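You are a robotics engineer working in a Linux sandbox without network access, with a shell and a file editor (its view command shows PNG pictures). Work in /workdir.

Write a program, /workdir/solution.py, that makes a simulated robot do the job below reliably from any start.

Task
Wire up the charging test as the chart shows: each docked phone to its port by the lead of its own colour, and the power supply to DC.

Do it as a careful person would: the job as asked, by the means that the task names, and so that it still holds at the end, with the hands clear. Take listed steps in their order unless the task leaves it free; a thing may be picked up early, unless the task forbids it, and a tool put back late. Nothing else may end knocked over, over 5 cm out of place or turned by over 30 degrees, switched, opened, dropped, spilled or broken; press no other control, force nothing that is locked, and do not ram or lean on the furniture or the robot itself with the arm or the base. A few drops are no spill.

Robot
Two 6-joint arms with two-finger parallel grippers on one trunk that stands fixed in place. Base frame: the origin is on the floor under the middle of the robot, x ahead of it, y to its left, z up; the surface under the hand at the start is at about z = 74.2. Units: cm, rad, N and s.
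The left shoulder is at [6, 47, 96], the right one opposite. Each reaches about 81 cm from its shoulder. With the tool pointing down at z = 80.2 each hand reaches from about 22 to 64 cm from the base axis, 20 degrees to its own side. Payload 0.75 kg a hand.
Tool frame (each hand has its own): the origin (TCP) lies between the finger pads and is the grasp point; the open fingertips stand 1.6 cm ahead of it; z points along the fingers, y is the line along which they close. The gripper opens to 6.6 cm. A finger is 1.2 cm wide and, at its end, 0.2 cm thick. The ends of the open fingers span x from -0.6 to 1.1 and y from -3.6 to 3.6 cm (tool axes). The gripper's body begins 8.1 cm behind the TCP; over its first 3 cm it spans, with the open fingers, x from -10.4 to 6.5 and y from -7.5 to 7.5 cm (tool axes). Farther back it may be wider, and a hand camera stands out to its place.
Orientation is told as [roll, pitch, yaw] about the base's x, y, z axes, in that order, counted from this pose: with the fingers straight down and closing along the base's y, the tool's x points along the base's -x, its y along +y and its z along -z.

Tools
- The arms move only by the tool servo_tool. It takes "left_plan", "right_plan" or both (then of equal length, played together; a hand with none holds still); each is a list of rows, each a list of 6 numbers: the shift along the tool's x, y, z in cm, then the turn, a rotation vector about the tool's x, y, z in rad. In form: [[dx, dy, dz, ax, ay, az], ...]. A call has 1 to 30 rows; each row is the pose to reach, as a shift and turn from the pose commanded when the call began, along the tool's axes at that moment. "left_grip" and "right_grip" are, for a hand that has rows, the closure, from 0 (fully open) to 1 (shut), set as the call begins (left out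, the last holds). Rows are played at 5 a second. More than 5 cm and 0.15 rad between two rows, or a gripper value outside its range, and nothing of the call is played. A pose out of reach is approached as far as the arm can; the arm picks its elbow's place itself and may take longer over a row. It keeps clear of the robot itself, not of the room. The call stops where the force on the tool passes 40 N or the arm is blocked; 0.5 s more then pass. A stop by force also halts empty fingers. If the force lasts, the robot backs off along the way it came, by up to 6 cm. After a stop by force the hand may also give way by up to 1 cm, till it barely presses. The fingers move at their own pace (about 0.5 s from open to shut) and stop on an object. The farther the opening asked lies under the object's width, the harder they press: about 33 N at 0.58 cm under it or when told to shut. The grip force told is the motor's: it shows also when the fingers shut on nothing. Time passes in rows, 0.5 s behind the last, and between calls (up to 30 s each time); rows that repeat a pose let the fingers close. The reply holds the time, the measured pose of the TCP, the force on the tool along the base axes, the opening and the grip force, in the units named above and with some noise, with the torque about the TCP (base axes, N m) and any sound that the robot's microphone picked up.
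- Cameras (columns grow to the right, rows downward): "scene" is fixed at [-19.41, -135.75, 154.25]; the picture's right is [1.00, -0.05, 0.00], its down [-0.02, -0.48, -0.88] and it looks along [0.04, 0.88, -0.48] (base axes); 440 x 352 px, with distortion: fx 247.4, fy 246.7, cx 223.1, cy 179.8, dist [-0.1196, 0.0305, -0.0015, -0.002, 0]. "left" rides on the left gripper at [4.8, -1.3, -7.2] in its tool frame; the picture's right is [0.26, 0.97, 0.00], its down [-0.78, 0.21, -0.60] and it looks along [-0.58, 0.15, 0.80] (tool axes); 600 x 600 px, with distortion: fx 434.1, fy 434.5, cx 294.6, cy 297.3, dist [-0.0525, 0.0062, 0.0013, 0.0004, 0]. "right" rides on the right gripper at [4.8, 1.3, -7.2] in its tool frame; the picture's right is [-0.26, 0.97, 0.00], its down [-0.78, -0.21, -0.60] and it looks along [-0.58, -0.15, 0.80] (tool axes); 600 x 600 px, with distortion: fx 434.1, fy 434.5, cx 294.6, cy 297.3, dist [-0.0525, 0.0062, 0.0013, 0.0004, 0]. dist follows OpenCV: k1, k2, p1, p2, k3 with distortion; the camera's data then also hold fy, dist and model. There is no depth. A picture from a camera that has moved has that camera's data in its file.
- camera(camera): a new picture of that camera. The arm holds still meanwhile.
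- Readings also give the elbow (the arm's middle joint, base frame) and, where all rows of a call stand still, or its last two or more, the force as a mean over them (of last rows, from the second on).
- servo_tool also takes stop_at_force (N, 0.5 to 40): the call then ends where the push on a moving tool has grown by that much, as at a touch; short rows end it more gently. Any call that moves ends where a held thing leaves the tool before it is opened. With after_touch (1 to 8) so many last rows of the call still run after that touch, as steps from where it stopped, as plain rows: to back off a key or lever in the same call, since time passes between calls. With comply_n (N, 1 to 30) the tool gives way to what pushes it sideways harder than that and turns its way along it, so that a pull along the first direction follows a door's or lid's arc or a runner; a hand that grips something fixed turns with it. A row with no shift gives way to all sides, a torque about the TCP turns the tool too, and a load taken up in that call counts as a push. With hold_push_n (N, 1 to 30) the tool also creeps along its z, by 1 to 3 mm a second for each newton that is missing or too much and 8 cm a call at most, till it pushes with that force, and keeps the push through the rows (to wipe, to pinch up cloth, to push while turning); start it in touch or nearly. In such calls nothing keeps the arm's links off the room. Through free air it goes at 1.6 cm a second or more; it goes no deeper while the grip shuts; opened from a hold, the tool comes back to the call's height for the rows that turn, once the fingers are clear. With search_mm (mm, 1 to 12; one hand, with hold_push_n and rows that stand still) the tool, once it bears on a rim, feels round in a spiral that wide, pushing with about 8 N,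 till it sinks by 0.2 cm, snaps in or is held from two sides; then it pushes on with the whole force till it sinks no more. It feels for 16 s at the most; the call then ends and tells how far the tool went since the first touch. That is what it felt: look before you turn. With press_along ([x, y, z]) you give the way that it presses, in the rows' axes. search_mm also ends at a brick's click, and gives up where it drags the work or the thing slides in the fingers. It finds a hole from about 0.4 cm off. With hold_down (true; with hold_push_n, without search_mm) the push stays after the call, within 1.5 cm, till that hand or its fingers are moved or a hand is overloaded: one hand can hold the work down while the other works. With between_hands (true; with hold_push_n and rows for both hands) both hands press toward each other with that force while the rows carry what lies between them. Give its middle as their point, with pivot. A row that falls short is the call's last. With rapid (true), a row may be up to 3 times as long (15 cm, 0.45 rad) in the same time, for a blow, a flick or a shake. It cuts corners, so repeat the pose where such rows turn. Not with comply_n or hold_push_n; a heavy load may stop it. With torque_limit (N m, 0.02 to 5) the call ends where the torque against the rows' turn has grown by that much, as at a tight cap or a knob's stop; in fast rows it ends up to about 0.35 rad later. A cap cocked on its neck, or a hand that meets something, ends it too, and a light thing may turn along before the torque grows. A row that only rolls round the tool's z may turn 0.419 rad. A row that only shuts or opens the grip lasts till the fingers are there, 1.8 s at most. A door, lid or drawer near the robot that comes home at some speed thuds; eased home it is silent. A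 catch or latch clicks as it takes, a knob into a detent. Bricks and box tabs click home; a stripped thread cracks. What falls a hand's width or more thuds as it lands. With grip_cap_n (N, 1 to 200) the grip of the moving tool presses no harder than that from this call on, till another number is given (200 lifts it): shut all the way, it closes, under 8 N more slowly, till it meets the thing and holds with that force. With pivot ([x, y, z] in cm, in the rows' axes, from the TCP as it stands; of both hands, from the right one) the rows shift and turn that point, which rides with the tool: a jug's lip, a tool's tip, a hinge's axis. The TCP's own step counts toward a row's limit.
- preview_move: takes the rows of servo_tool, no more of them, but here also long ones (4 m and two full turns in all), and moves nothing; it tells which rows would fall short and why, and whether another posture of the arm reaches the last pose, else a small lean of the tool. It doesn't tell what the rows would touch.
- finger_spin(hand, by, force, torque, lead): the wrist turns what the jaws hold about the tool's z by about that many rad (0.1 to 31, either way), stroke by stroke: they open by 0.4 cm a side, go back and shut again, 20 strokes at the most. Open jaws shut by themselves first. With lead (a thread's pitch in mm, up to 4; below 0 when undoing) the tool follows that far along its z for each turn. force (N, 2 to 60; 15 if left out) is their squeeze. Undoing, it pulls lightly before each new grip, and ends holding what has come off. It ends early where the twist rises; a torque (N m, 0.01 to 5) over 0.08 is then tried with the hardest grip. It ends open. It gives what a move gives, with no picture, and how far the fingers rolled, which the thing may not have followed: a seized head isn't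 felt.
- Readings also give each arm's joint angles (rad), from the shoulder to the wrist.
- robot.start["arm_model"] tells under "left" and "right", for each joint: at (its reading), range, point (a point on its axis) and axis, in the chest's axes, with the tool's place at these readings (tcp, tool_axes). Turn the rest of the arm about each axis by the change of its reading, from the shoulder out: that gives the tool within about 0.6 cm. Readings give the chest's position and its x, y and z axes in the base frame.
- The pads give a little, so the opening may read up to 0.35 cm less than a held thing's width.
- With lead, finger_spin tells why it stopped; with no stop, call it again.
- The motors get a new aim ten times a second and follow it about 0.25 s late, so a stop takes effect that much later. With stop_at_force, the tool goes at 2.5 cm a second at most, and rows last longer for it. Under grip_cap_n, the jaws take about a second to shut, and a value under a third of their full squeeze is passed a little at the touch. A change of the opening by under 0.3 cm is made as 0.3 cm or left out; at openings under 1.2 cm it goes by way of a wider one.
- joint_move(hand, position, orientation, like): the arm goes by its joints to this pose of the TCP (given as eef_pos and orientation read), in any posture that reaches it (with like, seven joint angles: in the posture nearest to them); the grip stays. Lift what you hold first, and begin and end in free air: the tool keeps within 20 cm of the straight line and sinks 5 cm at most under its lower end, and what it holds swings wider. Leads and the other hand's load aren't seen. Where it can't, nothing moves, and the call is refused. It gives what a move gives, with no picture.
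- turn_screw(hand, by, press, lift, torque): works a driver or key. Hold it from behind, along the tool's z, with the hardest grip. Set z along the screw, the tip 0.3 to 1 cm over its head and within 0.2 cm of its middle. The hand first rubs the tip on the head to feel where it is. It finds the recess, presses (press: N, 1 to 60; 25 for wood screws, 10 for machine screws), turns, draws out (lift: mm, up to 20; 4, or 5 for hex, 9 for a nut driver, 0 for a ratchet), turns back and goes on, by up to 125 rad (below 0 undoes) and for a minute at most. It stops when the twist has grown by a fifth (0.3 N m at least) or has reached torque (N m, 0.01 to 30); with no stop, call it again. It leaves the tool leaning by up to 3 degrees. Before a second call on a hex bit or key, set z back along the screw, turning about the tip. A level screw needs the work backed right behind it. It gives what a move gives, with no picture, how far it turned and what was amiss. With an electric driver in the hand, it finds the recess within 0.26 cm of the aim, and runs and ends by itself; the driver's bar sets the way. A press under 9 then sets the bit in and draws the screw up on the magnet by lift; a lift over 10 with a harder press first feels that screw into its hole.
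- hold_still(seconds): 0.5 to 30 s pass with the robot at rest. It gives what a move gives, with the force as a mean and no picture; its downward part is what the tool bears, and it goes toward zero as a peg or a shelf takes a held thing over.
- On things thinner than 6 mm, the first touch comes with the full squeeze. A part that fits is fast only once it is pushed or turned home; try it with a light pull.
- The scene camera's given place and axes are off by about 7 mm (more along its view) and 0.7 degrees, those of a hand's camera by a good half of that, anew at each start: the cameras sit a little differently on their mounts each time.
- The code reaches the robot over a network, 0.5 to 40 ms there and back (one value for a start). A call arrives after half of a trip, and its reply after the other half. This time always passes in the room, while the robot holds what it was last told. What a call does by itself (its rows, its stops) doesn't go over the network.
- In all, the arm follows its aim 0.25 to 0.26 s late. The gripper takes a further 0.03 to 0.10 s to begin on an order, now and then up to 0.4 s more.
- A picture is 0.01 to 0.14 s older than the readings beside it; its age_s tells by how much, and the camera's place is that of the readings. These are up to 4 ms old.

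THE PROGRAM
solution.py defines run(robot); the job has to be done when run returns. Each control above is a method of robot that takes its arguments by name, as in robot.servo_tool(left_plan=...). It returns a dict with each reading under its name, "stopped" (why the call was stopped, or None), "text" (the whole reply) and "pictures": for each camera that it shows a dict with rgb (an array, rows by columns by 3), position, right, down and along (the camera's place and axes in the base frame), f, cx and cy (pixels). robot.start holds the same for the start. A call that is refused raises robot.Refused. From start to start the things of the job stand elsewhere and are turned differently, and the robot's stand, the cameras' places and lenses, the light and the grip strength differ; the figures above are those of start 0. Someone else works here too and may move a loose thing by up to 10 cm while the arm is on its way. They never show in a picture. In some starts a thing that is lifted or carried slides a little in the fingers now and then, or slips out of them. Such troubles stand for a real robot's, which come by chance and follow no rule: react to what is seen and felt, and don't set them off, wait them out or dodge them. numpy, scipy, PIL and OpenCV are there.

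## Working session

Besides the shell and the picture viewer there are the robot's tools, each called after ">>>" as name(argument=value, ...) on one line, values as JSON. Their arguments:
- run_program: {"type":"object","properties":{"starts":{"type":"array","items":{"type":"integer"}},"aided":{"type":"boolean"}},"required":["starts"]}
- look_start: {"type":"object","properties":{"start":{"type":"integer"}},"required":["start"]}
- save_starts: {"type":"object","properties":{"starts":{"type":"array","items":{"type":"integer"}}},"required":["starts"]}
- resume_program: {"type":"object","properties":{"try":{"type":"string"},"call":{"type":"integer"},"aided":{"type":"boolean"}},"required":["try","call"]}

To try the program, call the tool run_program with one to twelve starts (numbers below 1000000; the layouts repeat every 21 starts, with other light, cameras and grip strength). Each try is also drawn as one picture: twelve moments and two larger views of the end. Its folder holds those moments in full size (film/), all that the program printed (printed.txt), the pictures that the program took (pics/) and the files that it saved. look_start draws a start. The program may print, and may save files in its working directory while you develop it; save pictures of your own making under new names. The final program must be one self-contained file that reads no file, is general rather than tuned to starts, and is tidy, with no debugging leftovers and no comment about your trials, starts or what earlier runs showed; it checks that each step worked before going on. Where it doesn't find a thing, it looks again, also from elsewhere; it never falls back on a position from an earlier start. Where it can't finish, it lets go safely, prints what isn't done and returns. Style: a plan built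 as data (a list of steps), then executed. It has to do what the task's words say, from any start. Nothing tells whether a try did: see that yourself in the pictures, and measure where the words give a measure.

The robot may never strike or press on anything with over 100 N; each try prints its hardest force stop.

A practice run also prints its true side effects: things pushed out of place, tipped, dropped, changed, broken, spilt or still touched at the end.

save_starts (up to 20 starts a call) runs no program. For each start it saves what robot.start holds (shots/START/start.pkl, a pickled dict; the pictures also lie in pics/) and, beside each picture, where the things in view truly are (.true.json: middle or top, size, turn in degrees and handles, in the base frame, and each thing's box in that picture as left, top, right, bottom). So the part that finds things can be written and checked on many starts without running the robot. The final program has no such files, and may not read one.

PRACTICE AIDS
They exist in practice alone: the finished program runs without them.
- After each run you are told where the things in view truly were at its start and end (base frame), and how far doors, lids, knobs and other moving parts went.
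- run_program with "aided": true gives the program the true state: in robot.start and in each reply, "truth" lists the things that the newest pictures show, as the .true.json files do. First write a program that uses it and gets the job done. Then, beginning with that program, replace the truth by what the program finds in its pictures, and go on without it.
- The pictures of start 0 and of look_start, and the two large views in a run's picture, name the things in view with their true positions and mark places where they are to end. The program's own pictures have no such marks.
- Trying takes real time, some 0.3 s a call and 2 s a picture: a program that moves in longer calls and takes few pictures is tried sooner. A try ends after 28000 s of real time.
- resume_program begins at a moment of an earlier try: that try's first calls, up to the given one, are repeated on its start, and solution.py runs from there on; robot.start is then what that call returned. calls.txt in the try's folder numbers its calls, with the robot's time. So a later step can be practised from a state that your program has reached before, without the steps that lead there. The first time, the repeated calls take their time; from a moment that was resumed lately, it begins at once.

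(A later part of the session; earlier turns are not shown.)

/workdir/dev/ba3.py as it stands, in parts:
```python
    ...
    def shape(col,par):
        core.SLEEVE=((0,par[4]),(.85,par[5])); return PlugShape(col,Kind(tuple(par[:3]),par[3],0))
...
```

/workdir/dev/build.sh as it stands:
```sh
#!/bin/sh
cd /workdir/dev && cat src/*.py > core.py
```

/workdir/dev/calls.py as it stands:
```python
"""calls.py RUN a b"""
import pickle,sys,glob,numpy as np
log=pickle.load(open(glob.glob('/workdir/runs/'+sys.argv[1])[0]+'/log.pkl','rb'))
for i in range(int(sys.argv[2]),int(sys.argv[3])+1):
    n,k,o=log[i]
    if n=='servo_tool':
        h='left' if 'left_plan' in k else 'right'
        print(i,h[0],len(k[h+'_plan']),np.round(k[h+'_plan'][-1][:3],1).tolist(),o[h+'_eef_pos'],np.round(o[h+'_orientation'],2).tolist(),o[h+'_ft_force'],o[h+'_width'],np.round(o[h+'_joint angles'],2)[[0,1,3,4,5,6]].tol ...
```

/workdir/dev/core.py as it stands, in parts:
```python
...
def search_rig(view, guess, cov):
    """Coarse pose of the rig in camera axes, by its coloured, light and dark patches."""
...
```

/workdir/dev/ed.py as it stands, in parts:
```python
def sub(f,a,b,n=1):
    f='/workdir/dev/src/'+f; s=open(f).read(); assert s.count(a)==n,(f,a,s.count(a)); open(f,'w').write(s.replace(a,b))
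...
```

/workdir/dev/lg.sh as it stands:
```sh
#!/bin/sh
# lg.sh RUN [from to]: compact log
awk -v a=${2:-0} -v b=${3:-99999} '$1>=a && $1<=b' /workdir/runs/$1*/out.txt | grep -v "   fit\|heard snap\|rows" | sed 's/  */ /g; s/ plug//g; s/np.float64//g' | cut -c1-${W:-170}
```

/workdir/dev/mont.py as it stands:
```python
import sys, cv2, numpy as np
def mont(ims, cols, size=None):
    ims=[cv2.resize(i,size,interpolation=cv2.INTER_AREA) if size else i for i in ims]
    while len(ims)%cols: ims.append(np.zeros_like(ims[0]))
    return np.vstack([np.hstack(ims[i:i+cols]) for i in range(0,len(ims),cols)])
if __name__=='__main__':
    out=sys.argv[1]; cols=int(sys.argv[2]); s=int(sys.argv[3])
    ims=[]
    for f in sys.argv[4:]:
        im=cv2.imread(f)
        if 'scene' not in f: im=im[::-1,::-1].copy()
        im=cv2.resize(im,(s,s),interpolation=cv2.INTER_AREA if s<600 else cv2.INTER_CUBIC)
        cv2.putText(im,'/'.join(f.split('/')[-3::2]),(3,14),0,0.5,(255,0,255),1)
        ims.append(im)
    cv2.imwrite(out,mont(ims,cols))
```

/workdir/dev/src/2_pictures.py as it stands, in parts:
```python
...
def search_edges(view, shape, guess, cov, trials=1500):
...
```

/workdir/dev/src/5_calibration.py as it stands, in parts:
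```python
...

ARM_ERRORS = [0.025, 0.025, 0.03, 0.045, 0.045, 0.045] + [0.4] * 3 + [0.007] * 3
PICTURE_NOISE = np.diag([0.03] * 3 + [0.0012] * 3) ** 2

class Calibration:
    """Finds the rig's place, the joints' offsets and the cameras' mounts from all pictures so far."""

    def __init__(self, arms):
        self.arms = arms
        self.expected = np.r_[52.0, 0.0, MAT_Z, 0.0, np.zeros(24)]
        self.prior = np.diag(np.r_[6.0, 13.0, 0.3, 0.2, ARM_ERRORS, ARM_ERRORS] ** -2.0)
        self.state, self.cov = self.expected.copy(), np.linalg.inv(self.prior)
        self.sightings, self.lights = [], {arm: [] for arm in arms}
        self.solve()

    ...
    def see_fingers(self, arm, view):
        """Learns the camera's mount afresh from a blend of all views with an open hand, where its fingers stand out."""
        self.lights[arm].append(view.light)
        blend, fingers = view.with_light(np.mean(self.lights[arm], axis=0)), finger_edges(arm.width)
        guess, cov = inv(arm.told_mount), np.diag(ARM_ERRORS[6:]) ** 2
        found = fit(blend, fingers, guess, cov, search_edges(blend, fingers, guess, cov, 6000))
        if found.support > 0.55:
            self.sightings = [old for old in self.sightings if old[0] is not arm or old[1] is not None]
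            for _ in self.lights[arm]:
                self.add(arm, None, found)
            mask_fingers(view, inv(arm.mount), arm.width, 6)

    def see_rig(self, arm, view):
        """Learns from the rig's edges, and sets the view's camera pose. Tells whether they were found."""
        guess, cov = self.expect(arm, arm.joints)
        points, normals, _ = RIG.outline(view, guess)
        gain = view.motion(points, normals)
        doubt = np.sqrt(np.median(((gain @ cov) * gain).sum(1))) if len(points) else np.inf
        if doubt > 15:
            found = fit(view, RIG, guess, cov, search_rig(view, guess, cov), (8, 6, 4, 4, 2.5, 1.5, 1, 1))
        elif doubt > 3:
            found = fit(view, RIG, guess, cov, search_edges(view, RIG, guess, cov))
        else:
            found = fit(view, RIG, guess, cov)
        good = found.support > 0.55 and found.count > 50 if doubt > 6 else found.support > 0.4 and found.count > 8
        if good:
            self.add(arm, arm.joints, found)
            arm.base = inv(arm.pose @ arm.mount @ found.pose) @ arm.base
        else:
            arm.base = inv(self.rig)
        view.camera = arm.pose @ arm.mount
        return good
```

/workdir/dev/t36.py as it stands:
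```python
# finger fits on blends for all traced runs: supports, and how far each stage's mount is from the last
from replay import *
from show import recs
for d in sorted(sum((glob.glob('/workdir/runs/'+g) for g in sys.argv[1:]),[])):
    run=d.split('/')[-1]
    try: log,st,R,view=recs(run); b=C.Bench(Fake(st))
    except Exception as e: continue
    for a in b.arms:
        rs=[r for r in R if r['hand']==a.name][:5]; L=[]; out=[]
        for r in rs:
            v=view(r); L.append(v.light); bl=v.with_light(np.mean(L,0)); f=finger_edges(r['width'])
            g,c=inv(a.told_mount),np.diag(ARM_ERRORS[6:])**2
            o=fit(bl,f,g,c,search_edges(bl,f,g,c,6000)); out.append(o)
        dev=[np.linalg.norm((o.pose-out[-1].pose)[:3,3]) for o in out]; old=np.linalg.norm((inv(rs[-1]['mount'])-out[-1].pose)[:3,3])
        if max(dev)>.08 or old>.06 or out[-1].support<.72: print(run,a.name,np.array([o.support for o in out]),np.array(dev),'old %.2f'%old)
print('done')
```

View /workdir/dev/z.png

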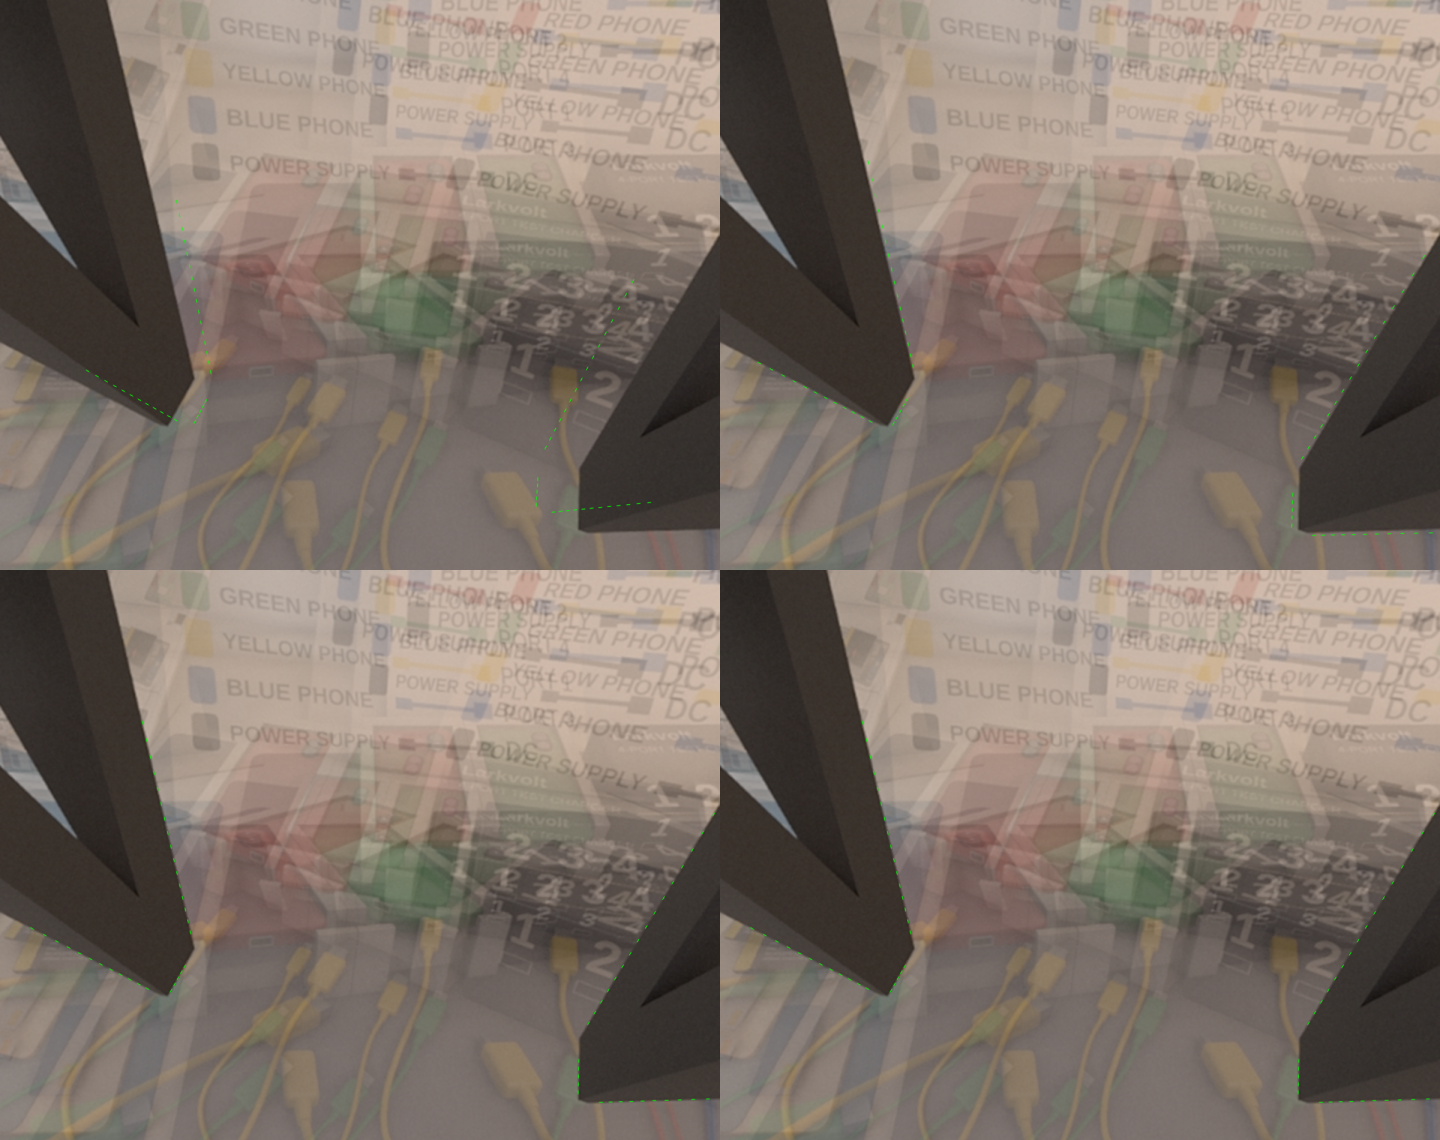

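```bash
cd /workdir/dev && cat > e_tmp.py <<'EOF'
from ed import *
sub('5_calibration.py','[0.4] * 3 + [0.007]','[0.32, 0.32, 0.7] + [0.007]')
sub('5_calibration.py','search_rig(view, guess, cov), (8, 6, 4, 4, 2.5, 1.5, 1, 1))','search_rig(view, guess, cov), COARSE_TO_FINE)')
sub('5_calibration.py','search_edges(blend, fingers, guess, cov, 6000))','search_edges(blend, fingers, guess, cov, 6000), COARSE_TO_FINE)')
sub('5_calibration.py','''

class Calibration:''','''COARSE_TO_FINE = (8, 6, 4, 4, 2.5, 1.5, 1, 1)


class Calibration:''')
EOF
python3 e_tmp.py && sh build.sh && head -9 src/5_calibration.py && sed -i 's/g,c,6000));/g,c,6000),COARSE_TO_FINE);/' t36.py && (python3 t36.py '029*' '03[0-2]*' & python3 t36.py '03[347]*'; wait); W=170 sh lg.sh 037_start70 | grep -E "pick|STEP|!!|heard|seen green|lower" | cut -c1-150 | head -70
```

```text
# ---------------------------------------------------------------- calibration

ARM_ERRORS = [0.025, 0.025, 0.03, 0.045, 0.045, 0.045] + [0.32, 0.32, 0.7] + [0.007] * 3
PICTURE_NOISE = np.diag([0.03] * 3 + [0.0012] * 3) ** 2
COARSE_TO_FINE = (8, 6, 4, 4, 2.5, 1.5, 1, 1)


class Calibration:
    """Finds the rig's place, the joints' offsets and the cameras' mounts from all pictures so far."""
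034_start49 right [0.63 0.73 0.73 0.73 0.73] [0.75 0.01 0.01 0.   0.  ] old 0.01
034_start58 left [0.69 0.71 0.75 0.75 0.76] [0. 0. 0. 0. 0.] old 0.42
037_start70 left [0.65 0.73 0.76 0.76 0.75] [0.01 0.   0.   0.   0.  ] old 0.68
037_start77 right [0.66 0.74 0.73 0.76 0.75] [0.01 0.   0.   0.   0.  ] old 0.87
done
done
 0 seen green wide -13.5 16.1 10 (0.87) green slim -14.9 25.1 9 (0.87)
 3 seen green slim -14.9 24.9 10 (0.90)
 5 seen green wide -13.5 16.2 9 (0.92) green slim -14.9 25.1 9 (0.91)
 18 == STEP black round into the supply
 22 pick right tilt 30 spot [0.6 0. ] gap 0.7 drag 0.0 [ -7.35 -23.03 0.48 -0.68 0.23 -18.42]
 30 lower [ -9.12 -34.84 1.9 ] [ -0. -30. -53.05] 1.09
 34 == STEP black round into port DC
 40 pick right tilt 36 spot [0.2 0. ] gap 0.7 drag 0.0 [ -4.4 -14.51 0.49 1.15 1.62 -13.89]
 48 lower [ -9.36 -28.35 1.89] [ -0. -36. -61.15] 1.09
 52 == STEP red slim into the red phone
 55 seen green wide -13.5 16.1 10 (0.95) green slim -14.9 24.9 11 (0.35)
 55 pick left tilt 30 spot [0.6 0. ] gap 0.7 drag 0.0 [-12.45 7.62 0.39 0.78 1.14 27.43]
 70 lower [-13.95 6.83 1.9 ] [ -0. -30. 27.43] 1.18
 74 !! red slim into the red phone: it does not lie in the fingers as it should
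 76 seen green wide -13.5 16.1 10 (0.94)
 76 pick left tilt 30 spot [0.2 0. ] gap 0.7 drag 0.0 [-13.48 7.76 0.4 -1.69 1.26 -4.35]
 95 lower [-15.58 7.92 1.9 ] [ 0. -30. -4.35] 1.18
 99 !! red slim into the red phone: it does not lie in the fingers as it should
 101 seen green wide -13.5 16.1 10 (0.94) green slim -14.9 24.9 11 (0.89)
 103 pick left tilt 0 spot [-4.28 0.12] gap 0.45 drag 6.3 [-14.69 8.4 0.39 -1. 0.51 -17.1 ]
 118 lower [-21.21 13.8 1.65] [ 0. 0. -20.55] 0.14
 124 seen green wide -14.0 16.1 -2 (0.96) green slim -15.3 24.4 16 (0.69)
 124 pick left tilt 30 spot [0.2 0. ] gap 0.7 drag 0.0 [-16.62 13.04 0.4 -1.18 0.84 -12.55]
 217 == STEP blue slim into the blue phone
 221 pick left tilt 30 spot [0.6 0. ] gap 0.7 drag 0.0 [-4.61 2.53 0.41 -1.34 0.56 -9.21]
 232 lower [ -9.09 -16.82 1.9 ] [ 0. -30. -64.6] 1.18
 239 pick right tilt 30 spot [0.6 0. ] gap 0.7 drag 0.0 [ -8.84 -16.54 0.41 -0.34 -0.07 -65.76]
 272 == STEP red wide into port 2
 275 pick left tilt 22 spot [0.6 0. ] gap 0.7 drag 0.0 [ -8.72 -1.26 0.41 -0.18 0.64 -43.63]
 310 == STEP blue wide into port 3
 312 pick left tilt 30 spot [0.6 0. ] gap 0.7 drag 0.0 [-5.05 -9.43 0.43 -0.21 1.02 27.62]
 345 == STEP green wide into port 4
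 347 seen green slim -14.9 25.0 10 (0.96) green wide -14.0 16.1 -2 (0.88)
 347 pick left tilt 30 spot [0.6 0. ] gap 0.7 drag 0.0 [-14.03 16.11 0.51 0.32 0.1 -2. ]
 382 == STEP yellow slim into the yellow phone
 384 seen green slim -15.9 23.5 71 (0.42)
 386 pick left tilt 10 spot [-6.78 -0. ] gap 0.45 drag 9.8 [-8.9 22.07 0.39 0.37 0.35 22.35]
 399 lower [-25.16 20.19 1.79] [ 0. -10. 37.46] 0.22
 405 pick left tilt 36 spot [0.6 0. ] gap 0.7 drag 0.0 [-17.38 21.21 0.43 1.28 3.06 15.07]
 415 lower [-19.16 20.74 1.89] [ 0. -36. 15.07] 1.18
 419 !! yellow slim into the yellow phone: it has slid too far in the fingers
 421 pick left tilt 36 spot [0.2 0. ] gap 0.7 drag 0.0 [-18.42 20.81 0.47 4.25 0.8 16.62]
 437 lower [-20.56 20.16 1.89] [ 0. -36. 16.62] 1.18
 441 !! yellow slim into the yellow phone: it has slid too far in the fingers
 445 pick left tilt 10 spot [-2.29 -0.05] gap 0.45 drag 0.0 [-19.37 20.13 0.47 3.09 0.51 24.79]
 451 lower [-18.17 22.63 1.79] [ 0. -10. 33.75] 0.11
 457 pick left tilt 36 spot [0.6 0. ] gap 0.7 drag 0.0 [-15.32 23.38 0.45 2.35 1.09 33.9 ]
 473 lower [-16.85 22.35 1.89] [ -0. -36. 33.9] 1.18
 477 !! yellow slim into the yellow phone: it has slid too far in the fingers
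 479 pick left tilt 36 spot [0.2 0. ] gap 0.7 drag 0.0 [-15.99 22.63 0.47 2.47 0.39 37.3 ]
 509 lower [-17.77 21.27 1.89] [ 0. -36. 37.31] 1.18
 513 !! yellow slim into the yellow phone: it has slid too far in the fingers
 515 pick left tilt 36 spot [-0.2 -0. ] gap 0.7 drag 0.0 [-16.66 21.85 0.47 2.47 0.33 38.62]
 563 lower [-18.72 20.2 1.89] [ 0. -36. 38.62] 1.18
 567 !! yellow slim into the yellow phone: it does not go in
 569 pick left tilt 36 spot [0.6 0. ] gap 0.7 drag 0.0 [-17.35 20.97 0.47 2.5 0.66 42.03]
 613 lower [-18.72 19.73 1.89] [ 0. -36. 42.03] 1.18
 617 !! yellow slim into the yellow phone: it has slid too far in the fingers
 617 == STEP yellow wide into port 1
 619 pick left tilt 30 spot [0.6 0. ] gap 0.7 drag 0.0 [-7.55 11.93 0.51 1.31 -0.31 31.55]
 667 == STEP green slim into the green phone
 692 !! green slim into the green phone: it is nowhere to be seen
 710 == STEP yellow slim into the yellow phone
 713 pick left tilt 36 spot [0.6 0. ] gap 0.7 drag 0.0 [-17.69 20.18 0.48 2.07 0.16 54.86]
 759 lower [-18.75 18.67 1.89] [ 0. -36. 54.86] 1.18
 763 !! yellow slim into the yellow phone: it does not go in
 765 pick left tilt 36 spot [0.2 0. ] gap 0.7 drag 0.0 [-17.87 19.13 0.46 1.41 0.02 63.86]
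 797 == STEP green slim into the green phone
 822 !! green slim into the green phone: it is nowhere to be seen
 842 == STEP green slim into the green phone
```

```bash
cd /workdir/dev && python3 show.py 037_start70 4 450 347 384 386 405 668-677
```

```text
[347, 384, 386, 405, 669, 671, 673, 675, 677]
```

View /workdir/dev/z.png

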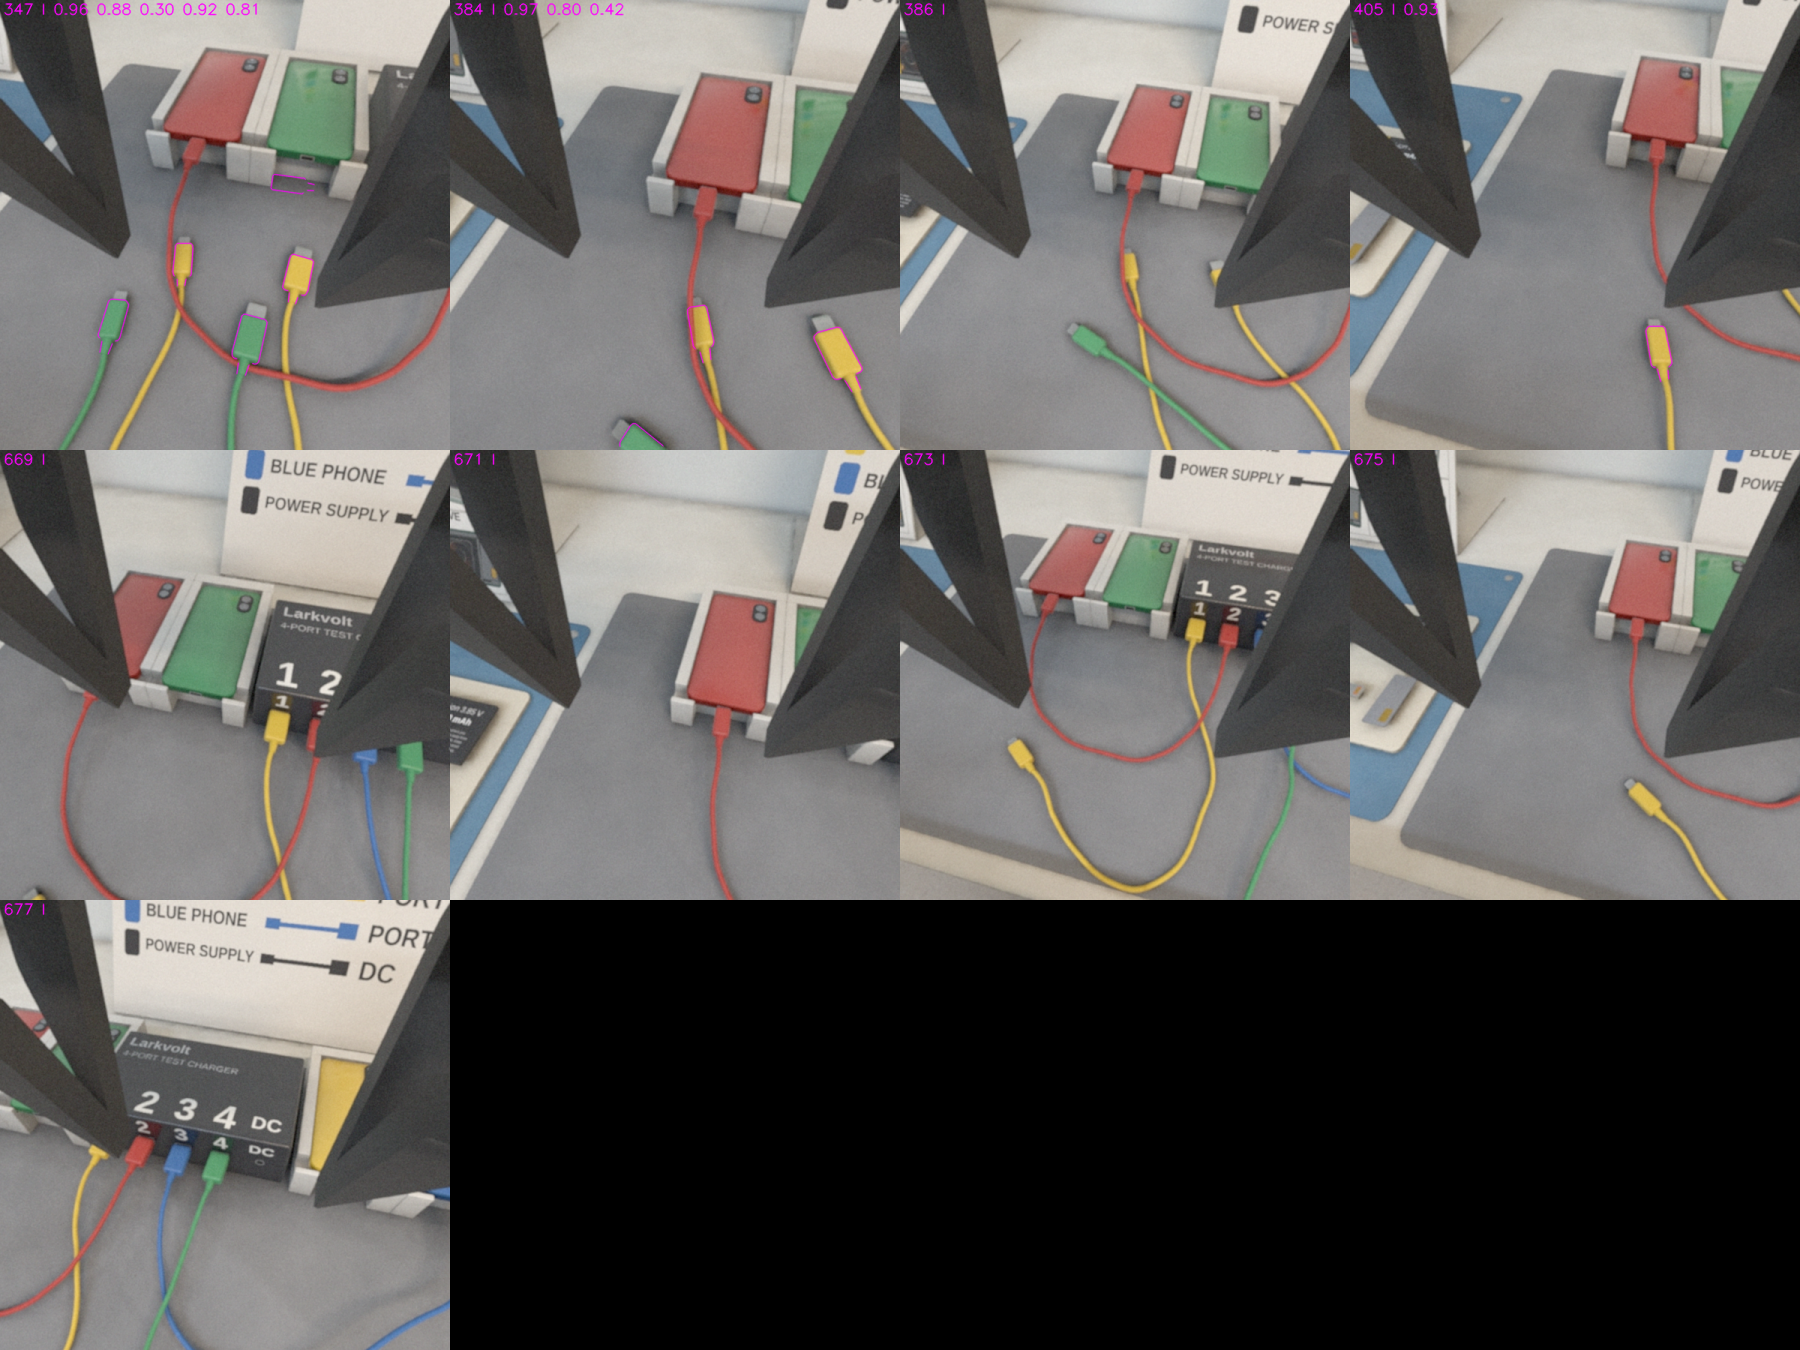

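```bash
cd /workdir/dev && ls ../runs/037_start70/film; W=170 sh lg.sh 037_start74 | grep -E "pick|STEP|!!|heard|seen yellow|lower|PLAN" | cut -c1-150 | head -50; python3 - <<'EOF'
import cv2,glob
from mont import mont
ims=[]
for r in ('037_start70','037_start74'):
    im=cv2.imread(f'/workdir/runs/{r}/film.png'); print(im.shape); ims.append(im[-im.shape[0]*45//100:])
cv2.imwrite('z.png',mont(ims,1))
EOF
```

```text
00_0s.png
01_52s.png
02_106s.png
03_150s.png
04_232s.png
05_356s.png
06_547s.png
07_720s.png
08_888s.png
09_1037s.png
10_1277s.png
11_1534s.png
 0 seen yellow slim -8.6 19.0 -24 (0.78) yellow slim -5.4 48.3 -4 (0.63)
 3 seen yellow slim -8.6 19.1 -23 (0.90)
 5 seen yellow slim -8.6 19.1 -24 (0.93) yellow wide -12.2 10.9 -24 (0.90)
 18 PLAN ['c:red slim into the red phone', 'c:green slim into the green phone', 'c:red wide into port 2', 'c:blue wide into port 3', 'c:green wide int
 18 == STEP red slim into the red phone
 21 seen yellow slim -8.6 19.1 -24 (0.94) yellow wide -12.2 10.9 -23 (0.93)
 21 pick left tilt 22 spot [0.6 0. ] gap 0.7 drag 0.0 [ -8.47 4.36 0.4 -1.01 0.4 -19.52]
 53 == STEP green slim into the green phone
 55 pick left tilt 17 spot [0.6 0. ] gap 0.7 drag 0.0 [-18.52 27. 0.42 1.99 0.4 7.91]
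 86 == STEP red wide into port 2
 88 seen yellow wide -12.2 10.9 -23 (0.93)
 88 pick left tilt 30 spot [0.6 0. ] gap 0.7 drag 0.0 [-11.23 -3.7 0.47 -0.4 -0.08 -59.17]
 121 == STEP blue wide into port 3
 123 pick left tilt 30 spot [0.6 0. ] gap 0.7 drag 0.0 [-12.68 -17.11 0.44 -0.08 0.85 -18.22]
 157 == STEP green wide into port 4
 159 seen yellow slim -8.6 19.1 -24 (0.85)
 159 pick left tilt 30 spot [0.6 0. ] gap 0.7 drag 4.1 [-17.31 17.96 0.48 1.75 -0.19 11.15]
 195 == STEP blue slim into the blue phone
 198 pick right tilt 12 spot [0.6 0. ] gap 0.7 drag 0.0 [ -9.71 -8.3 0.4 -0.67 0.46 -43.89]
 233 == STEP yellow slim into the yellow phone
 236 seen yellow slim -8.6 19.1 -23 (0.93) yellow wide -12.2 10.9 -25 (0.44)
 238 pick left tilt 12 spot [0.6 0. ] gap 0.7 drag 0.0 [ -8.6 19.07 0.47 -2.4 -0. -23.27]
 246 lower [-14.93 -15.26 1.81] [ 0. -12. -75.01] 1.18
 253 seen yellow slim -14.9 -12.1 -85 (0.93)
 253 pick right tilt 22 spot [0.6 0. ] gap 0.7 drag 0.0 [-14.88 -12.09 0.45 -0.51 0.12 -84.84]
 288 == STEP yellow wide into port 1
 291 seen yellow wide -11.3 9.2 54 (0.84)
 293 pick left tilt 10 spot [-6.83 0.25] gap 0.45 drag 9.5 [-11.31 9.21 0.47 -0.77 0.02 54.44]
 306 lower [-22.56 -6.46 1.79] [ -0. -10. 52.14] 0.2
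 314 seen yellow wide -16.0 -0.6 -135 (0.41)
 342 seen yellow wide -7.3 49.8 177 (0.69) yellow wide -5.3 49.7 -5 (0.62)
 346 !! yellow wide into port 1: it is nowhere to be seen
 361 == STEP red slim into the red phone
 361 pick left tilt 30 spot [0.6 0. ] gap 0.7 drag 3.0 [-1.35 23.22 3.39 -0.04 -1.49 9.05]
 372 heard pop
 398 == STEP yellow wide into port 1
 410 seen yellow wide -16.0 -0.6 -137 (0.46)
 432 !! yellow wide into port 1: it is nowhere to be seen
 443 == STEP yellow wide into port 1
 456 seen yellow wide -16.0 -0.6 -137 (0.45)
 478 !! yellow wide into port 1: it is nowhere to be seen
 489 == STEP yellow wide into port 1
 502 seen yellow wide -16.0 -0.6 -137 (0.45)
 516 seen yellow wide -5.4 49.8 -5 (0.64)
 524 !! yellow wide into port 1: it is nowhere to be seen
 535 == STEP black round into port DC
 537 pick right tilt 30 spot [0.6 0. ] gap 0.7 drag 0.0 [-12.86 -22.89 0.51 2. 0.34 12.38]
 575 == STEP black round into the supply
 577 pick right tilt 30 spot [0.6 0. ] gap 0.7 drag 0.0 [-10.45 -30.87 0.57 -3.63 1.57 -47.81]
 624 == STEP yellow wide into port 1
(1000, 1280, 3)
(1000, 1280, 3)
```

View /workdir/dev/z.png

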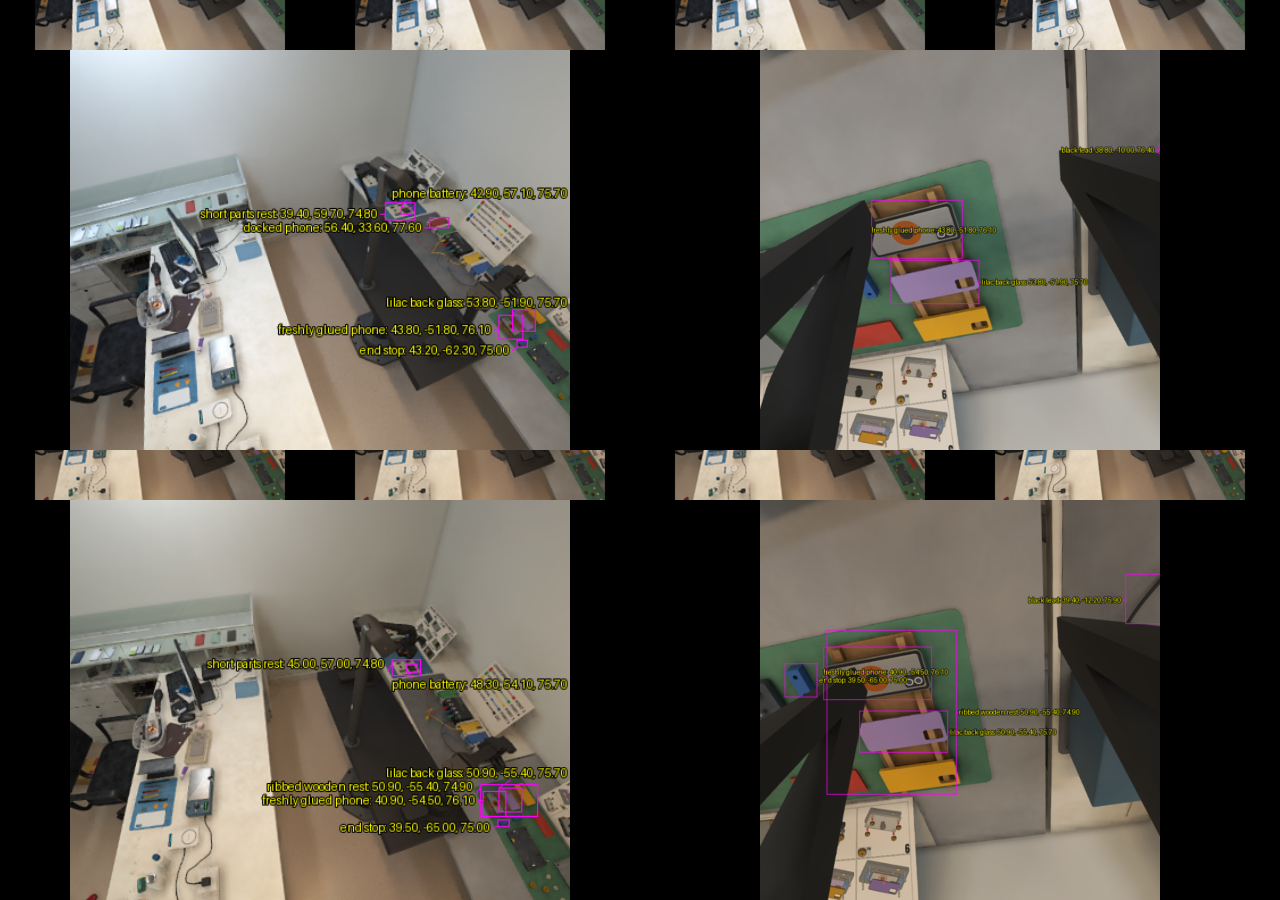

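```bash
cd /workdir/dev && python3 show.py 037_start74 4 450 291 293 312-322; cp z.png z1.png; python3 show.py 037_start70 4 450 679-692; python3 calls.py 037_start74 294 311
```

```text
[291, 293, 312, 314, 316, 319, 322]
[679, 681, 683, 686, 688, 690, 692]
294 l 12 [-0.2, 1.7, 12.8] [35.94, 10.92, 80.45] [-0.05, -0.2, 0.89] [0.4, -0.1, 1.3] 1.34   
295 l 3 [0.6, 0.1, 2.8] [35.95, 10.85, 77.64] [-0.05, -0.2, 0.89] [0.7, -0.7, 2.1] 1.34   
296 l 2 [0.3, 0.5, 0.4] [35.55, 11.03, 77.13] [-0.04, -0.19, 0.88] [0.2, -1.7, 1.3] 1.34   
297 l 3 [0.3, 0.0, 1.1] [35.44, 11.01, 76.08] [-0.04, -0.18, 0.88] [1.3, -1.1, 1.7] 1.34   
298 l 4 [0.0, 0.0, 0.0] [35.22, 11.16, 76.06] [-0.03, -0.19, 0.88] [-4.0, 4.8, 10.5] 0.2   
299 l 1 [-0.1, -0.0, -0.7] [35.12, 11.29, 76.07] [-0.02, -0.19, 0.88] [-1.2, -0.3, -0.4] 0.2   
300 l 2 [1.6, 0.0, -0.3] [34.22, 10.2, 76.45] [-0.02, -0.19, 0.88] [-1.4, 3.4, 2.4] 0.2   
301 l 2 [1.6, 0.0, -0.3] [33.28, 9.01, 76.55] [-0.02, -0.19, 0.88] [-1.8, 3.7, 0.9] 0.2   
302 l 2 [1.6, 0.0, -0.3] [32.31, 7.84, 76.5] [-0.02, -0.19, 0.88] [-1.8, 4.2, 1.2] 0.2   
303 l 2 [1.6, 0.0, -0.3] [31.43, 6.69, 76.53] [-0.03, -0.19, 0.88] [-1.5, 4.3, 0.5] 0.2   
304 l 2 [1.6, 0.0, -0.3] [30.62, 5.67, 76.53] [-0.02, -0.19, 0.88] [-0.4, 5.5, 2.0] 0.2   
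305 l 2 [1.6, 0.0, -0.3] [29.98, 4.68, 76.52] [-0.03, -0.19, 0.89] [1.1, 3.8, 0.5] 0.2   
306 l 8 [-1.6, -0.2, -8.9] [29.67, 5.07, 83.97] [-0.0, -0.21, 0.9] [3.8, 1.5, -3.0] 0.2   
307 l 5 [3.7, -0.5, 7.0] [29.26, 2.59, 78.14] [-0.04, -0.21, 0.87] [0.4, 6.9, 3.8] 0.2   
308 l 6 [2.3, 0.6, 1.7] [28.81, 2.1, 76.17] [-0.04, -0.22, 0.88] [1.3, 11.9, 7.9] 0.2   
309 l 4 [0.0, 0.0, 0.0] [28.87, 1.96, 76.18] [-0.04, -0.22, 0.88] [2.1, 10.4, 6.4] 1.04   
310 l 8 [-3.8, -1.4, -7.7] [28.85, 2.39, 82.53] [-0.02, -0.25, 0.89] [1.3, 0.5, -3.0] 0.99   
311 l 11 [-8.0, 2.2, -2.3] [31.39, 8.56, 87.11] [0.01, -0.04, -0.06] [3.1, -4.2, -1.5] 6.58   
```

View /workdir/dev/z1.png

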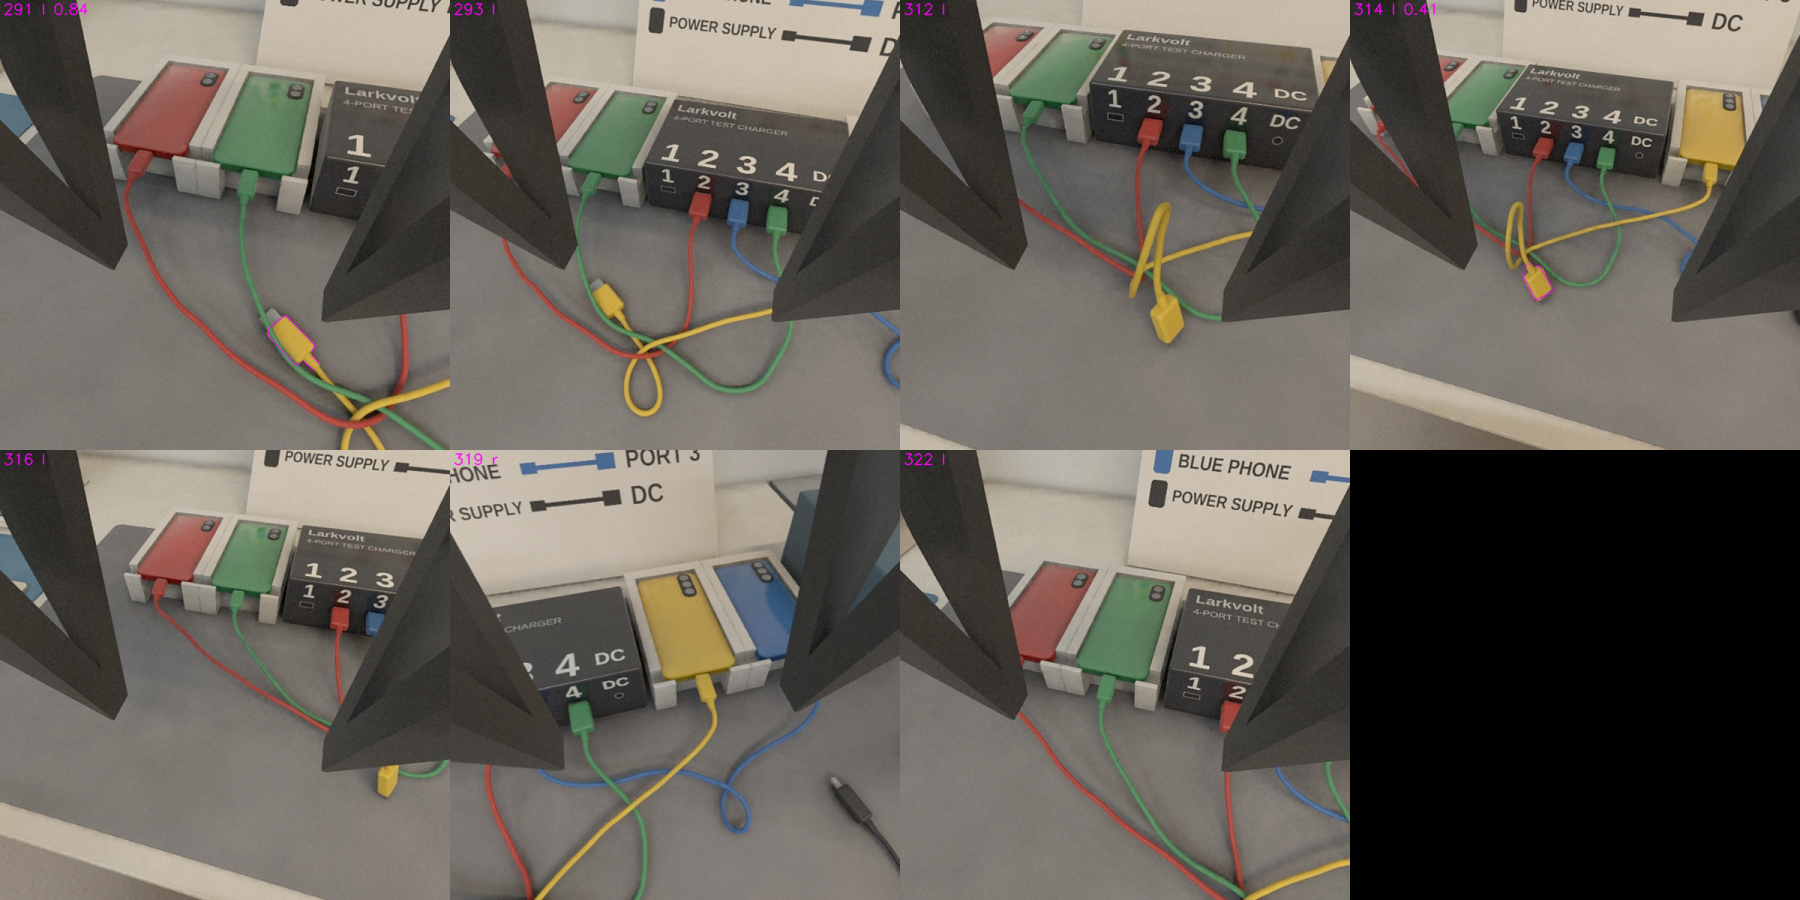

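View /workdir/dev/z.png

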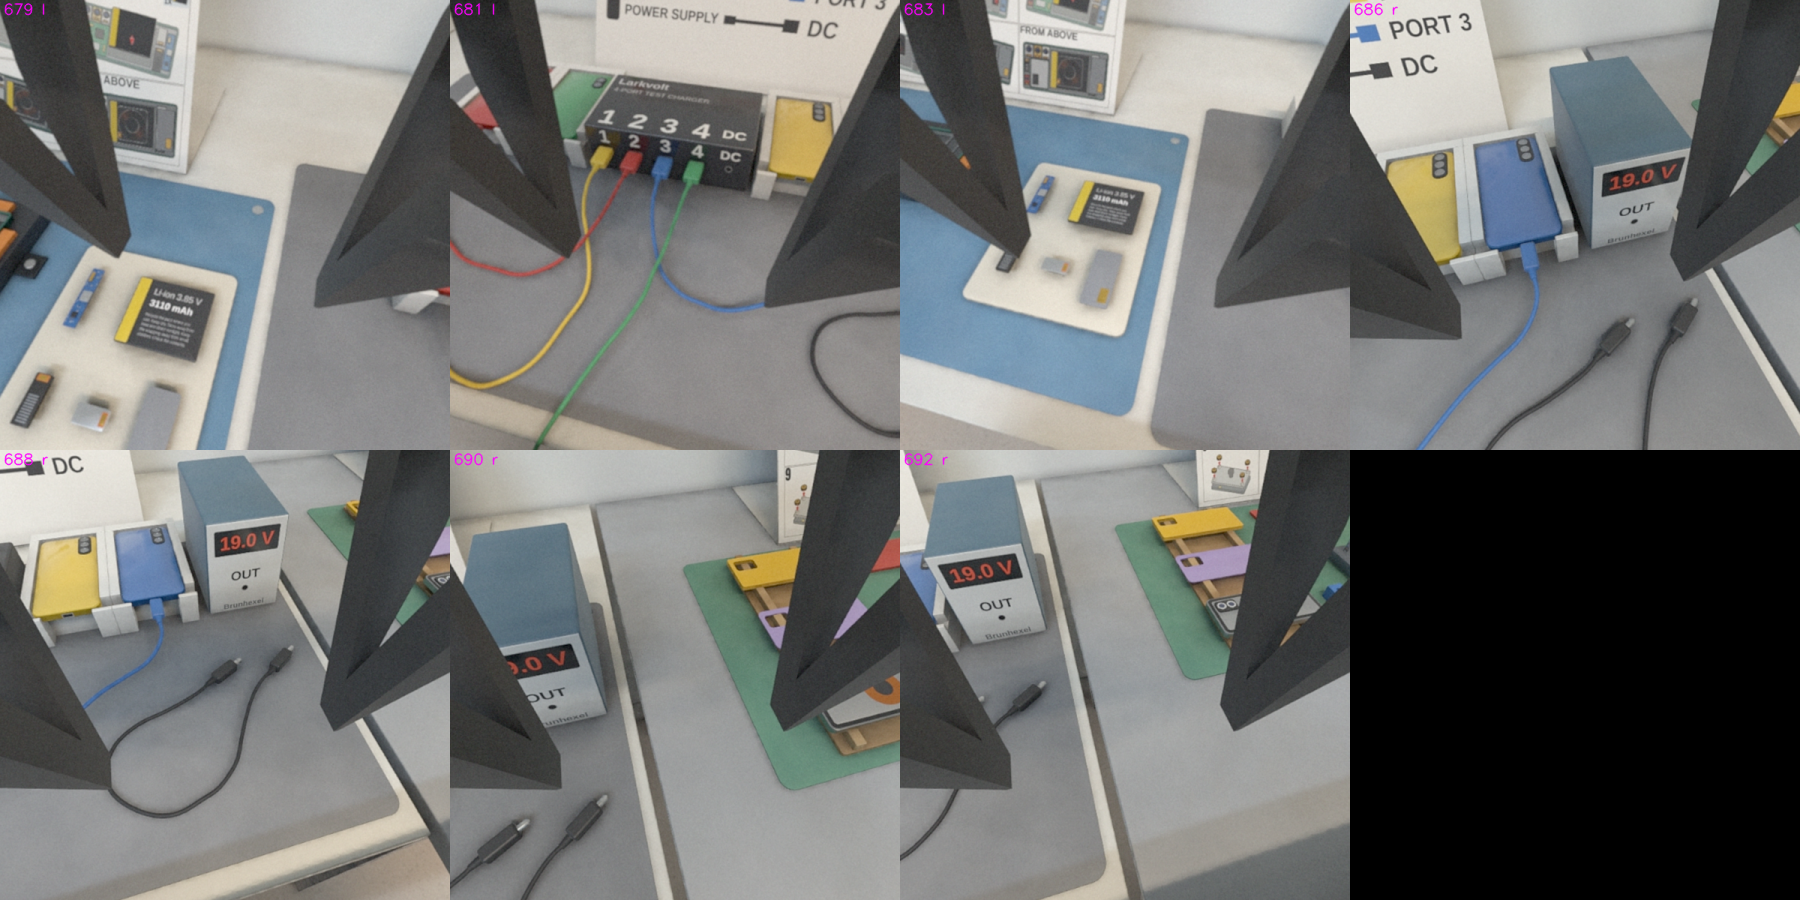

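```bash
cd /workdir/dev && W=170 sh lg.sh 037_start79 0 500 | grep -E "pick|STEP|!!|heard|lower|PLAN" | cut -c1-110; python3 show.py 037_start79 4 450 5 100-112 121-123 232-236 494-498
```

```text
 18 PLAN ['l:black round into the supply', 'l:black round into port DC', 'c:blue slim into the blue phone', 'c
 18 == STEP black round into the supply
 22 pick right tilt 30 spot [0.6 0. ] gap 0.7 drag 0.0 [-14.54 -25.1 0.52 2.46 0.67 8.84]
 30 lower [-16.17 -34.9 1.9 ] [ 0. -30. -29.62] 1.1
 34 == STEP black round into port DC
 38 pick right tilt 30 spot [0.6 0. ] gap 0.7 drag 0.0 [-15.38 -16.23 0.51 2.24 0.41 12.47]
 46 lower [-15.17 -27.9 1.9 ] [ 0. -30. -29.59] 1.08
 50 == STEP blue slim into the blue phone
 52 pick right tilt 30 spot [0.6 0. ] gap 0.7 drag 0.0 [-5.96 -9.38 0.4 1.61 0.93 8.06]
 86 == STEP green slim into the green phone
 91 pick left tilt 0 spot [-7.73 0.62] gap 0.45 drag 6.4 [-12.12 23.7 0.4 -0.72 0.14 -28.17]
 105 lower [-22.18 32.93 1.65] [ 0. 0. -29.07] 0.24
 113 pick left tilt 0 spot [-2.28 0.15] gap 0.45 drag 6.7 [-15.98 29.09 0.95 -1.85 26.93 -37.71]
 120 !! green slim into the green phone: the fingers did not close on it
 122 pick left tilt 30 spot [-0.2 -0. ] gap 0.35 drag 4.6 [-16.07 29.08 0.95 -0.97 26.44 -53.34]
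 161 == STEP red wide into port 2
 166 pick right tilt 22 spot [0.6 0. ] gap 0.7 drag 0.0 [ -5.45 -13.95 0.42 0.17 1.31 21.18]
 174 lower [-10. 6. 1.88] [ 0. -22. 69.61] 1.58
 181 pick left tilt 22 spot [0.6 0. ] gap 0.7 drag 0.0 [-9.82 5.97 0.43 -0.04 -0.6 70.53]
 214 == STEP green wide into port 4
 218 pick left tilt 0 spot [-9.2 1.03] gap 0.45 drag 2.0 [-16.31 15.65 0.43 -0.44 0.75 -25.47]
 228 lower [-25.68 23.21 1.65] [ 0. 0. -33.96] 0.13
 236 pick left tilt 10 spot [-2.34 0. ] gap 0.45 drag 7.1 [ -21.13 17.61 0.53 -2.42 1.7 -150.39]
 243 !! green wide into port 4: the fingers did not close on it
 259 pick left tilt 36 spot [0.6 0. ] gap 0.7 drag 0.0 [ -20.84 17.11 0.53 -1.05 2.26 -131.76]
 291 == STEP yellow slim into the yellow phone
 295 pick left tilt 12 spot [0.6 0. ] gap 0.7 drag 0.0 [ -5.81 23.43 0.48 -2.6 -0.36 -20.57]
 303 lower [-12.93 -7.26 1.81] [ 0. -12. -75.01] 1.19
 310 pick right tilt 22 spot [0.6 0. ] gap 0.7 drag 0.0 [-12.56 -7.16 0.47 -0.35 0.39 -85.45]
 344 == STEP yellow wide into port 1
 347 pick left tilt 30 spot [0.6 0. ] gap 0.7 drag 4.1 [-7.17 13.1 0.9 93.56 -0.78 34.85]
 360 lower [-9.08 4.4 2.19] [ 26.02 -27.42 -1.1 ] 0.95
 361 heard pop
 366 pick left tilt 30 spot [0.6 0. ] gap 0.7 drag 0.0 [-8.93 4.58 0.45 0.6 0.2 32.69]
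 398 == STEP red slim into the red phone
 400 pick left tilt 30 spot [-0.2 -0. ] gap 0.35 drag 4.6 [ -8.65 -4.86 0.4 0.07 0.01 -43. ]
 439 == STEP blue wide into port 3
 442 pick right tilt 30 spot [0.6 0. ] gap 0.7 drag 0.0 [ -5.01 -18.49 0.45 1.2 0.87 23.05]
 493 == STEP green slim into the green phone
 498 !! green slim into the green phone: no hand can get at it
 498 == STEP yellow slim into the yellow phone
 498 pick right tilt 30 spot [0.6 0. ] gap 0.7 drag 3.0 [ -1.5 -14.22 3.62 0.48 4.95 -7.49]
[5, 111, 122, 234, 236, 496, 498]
```

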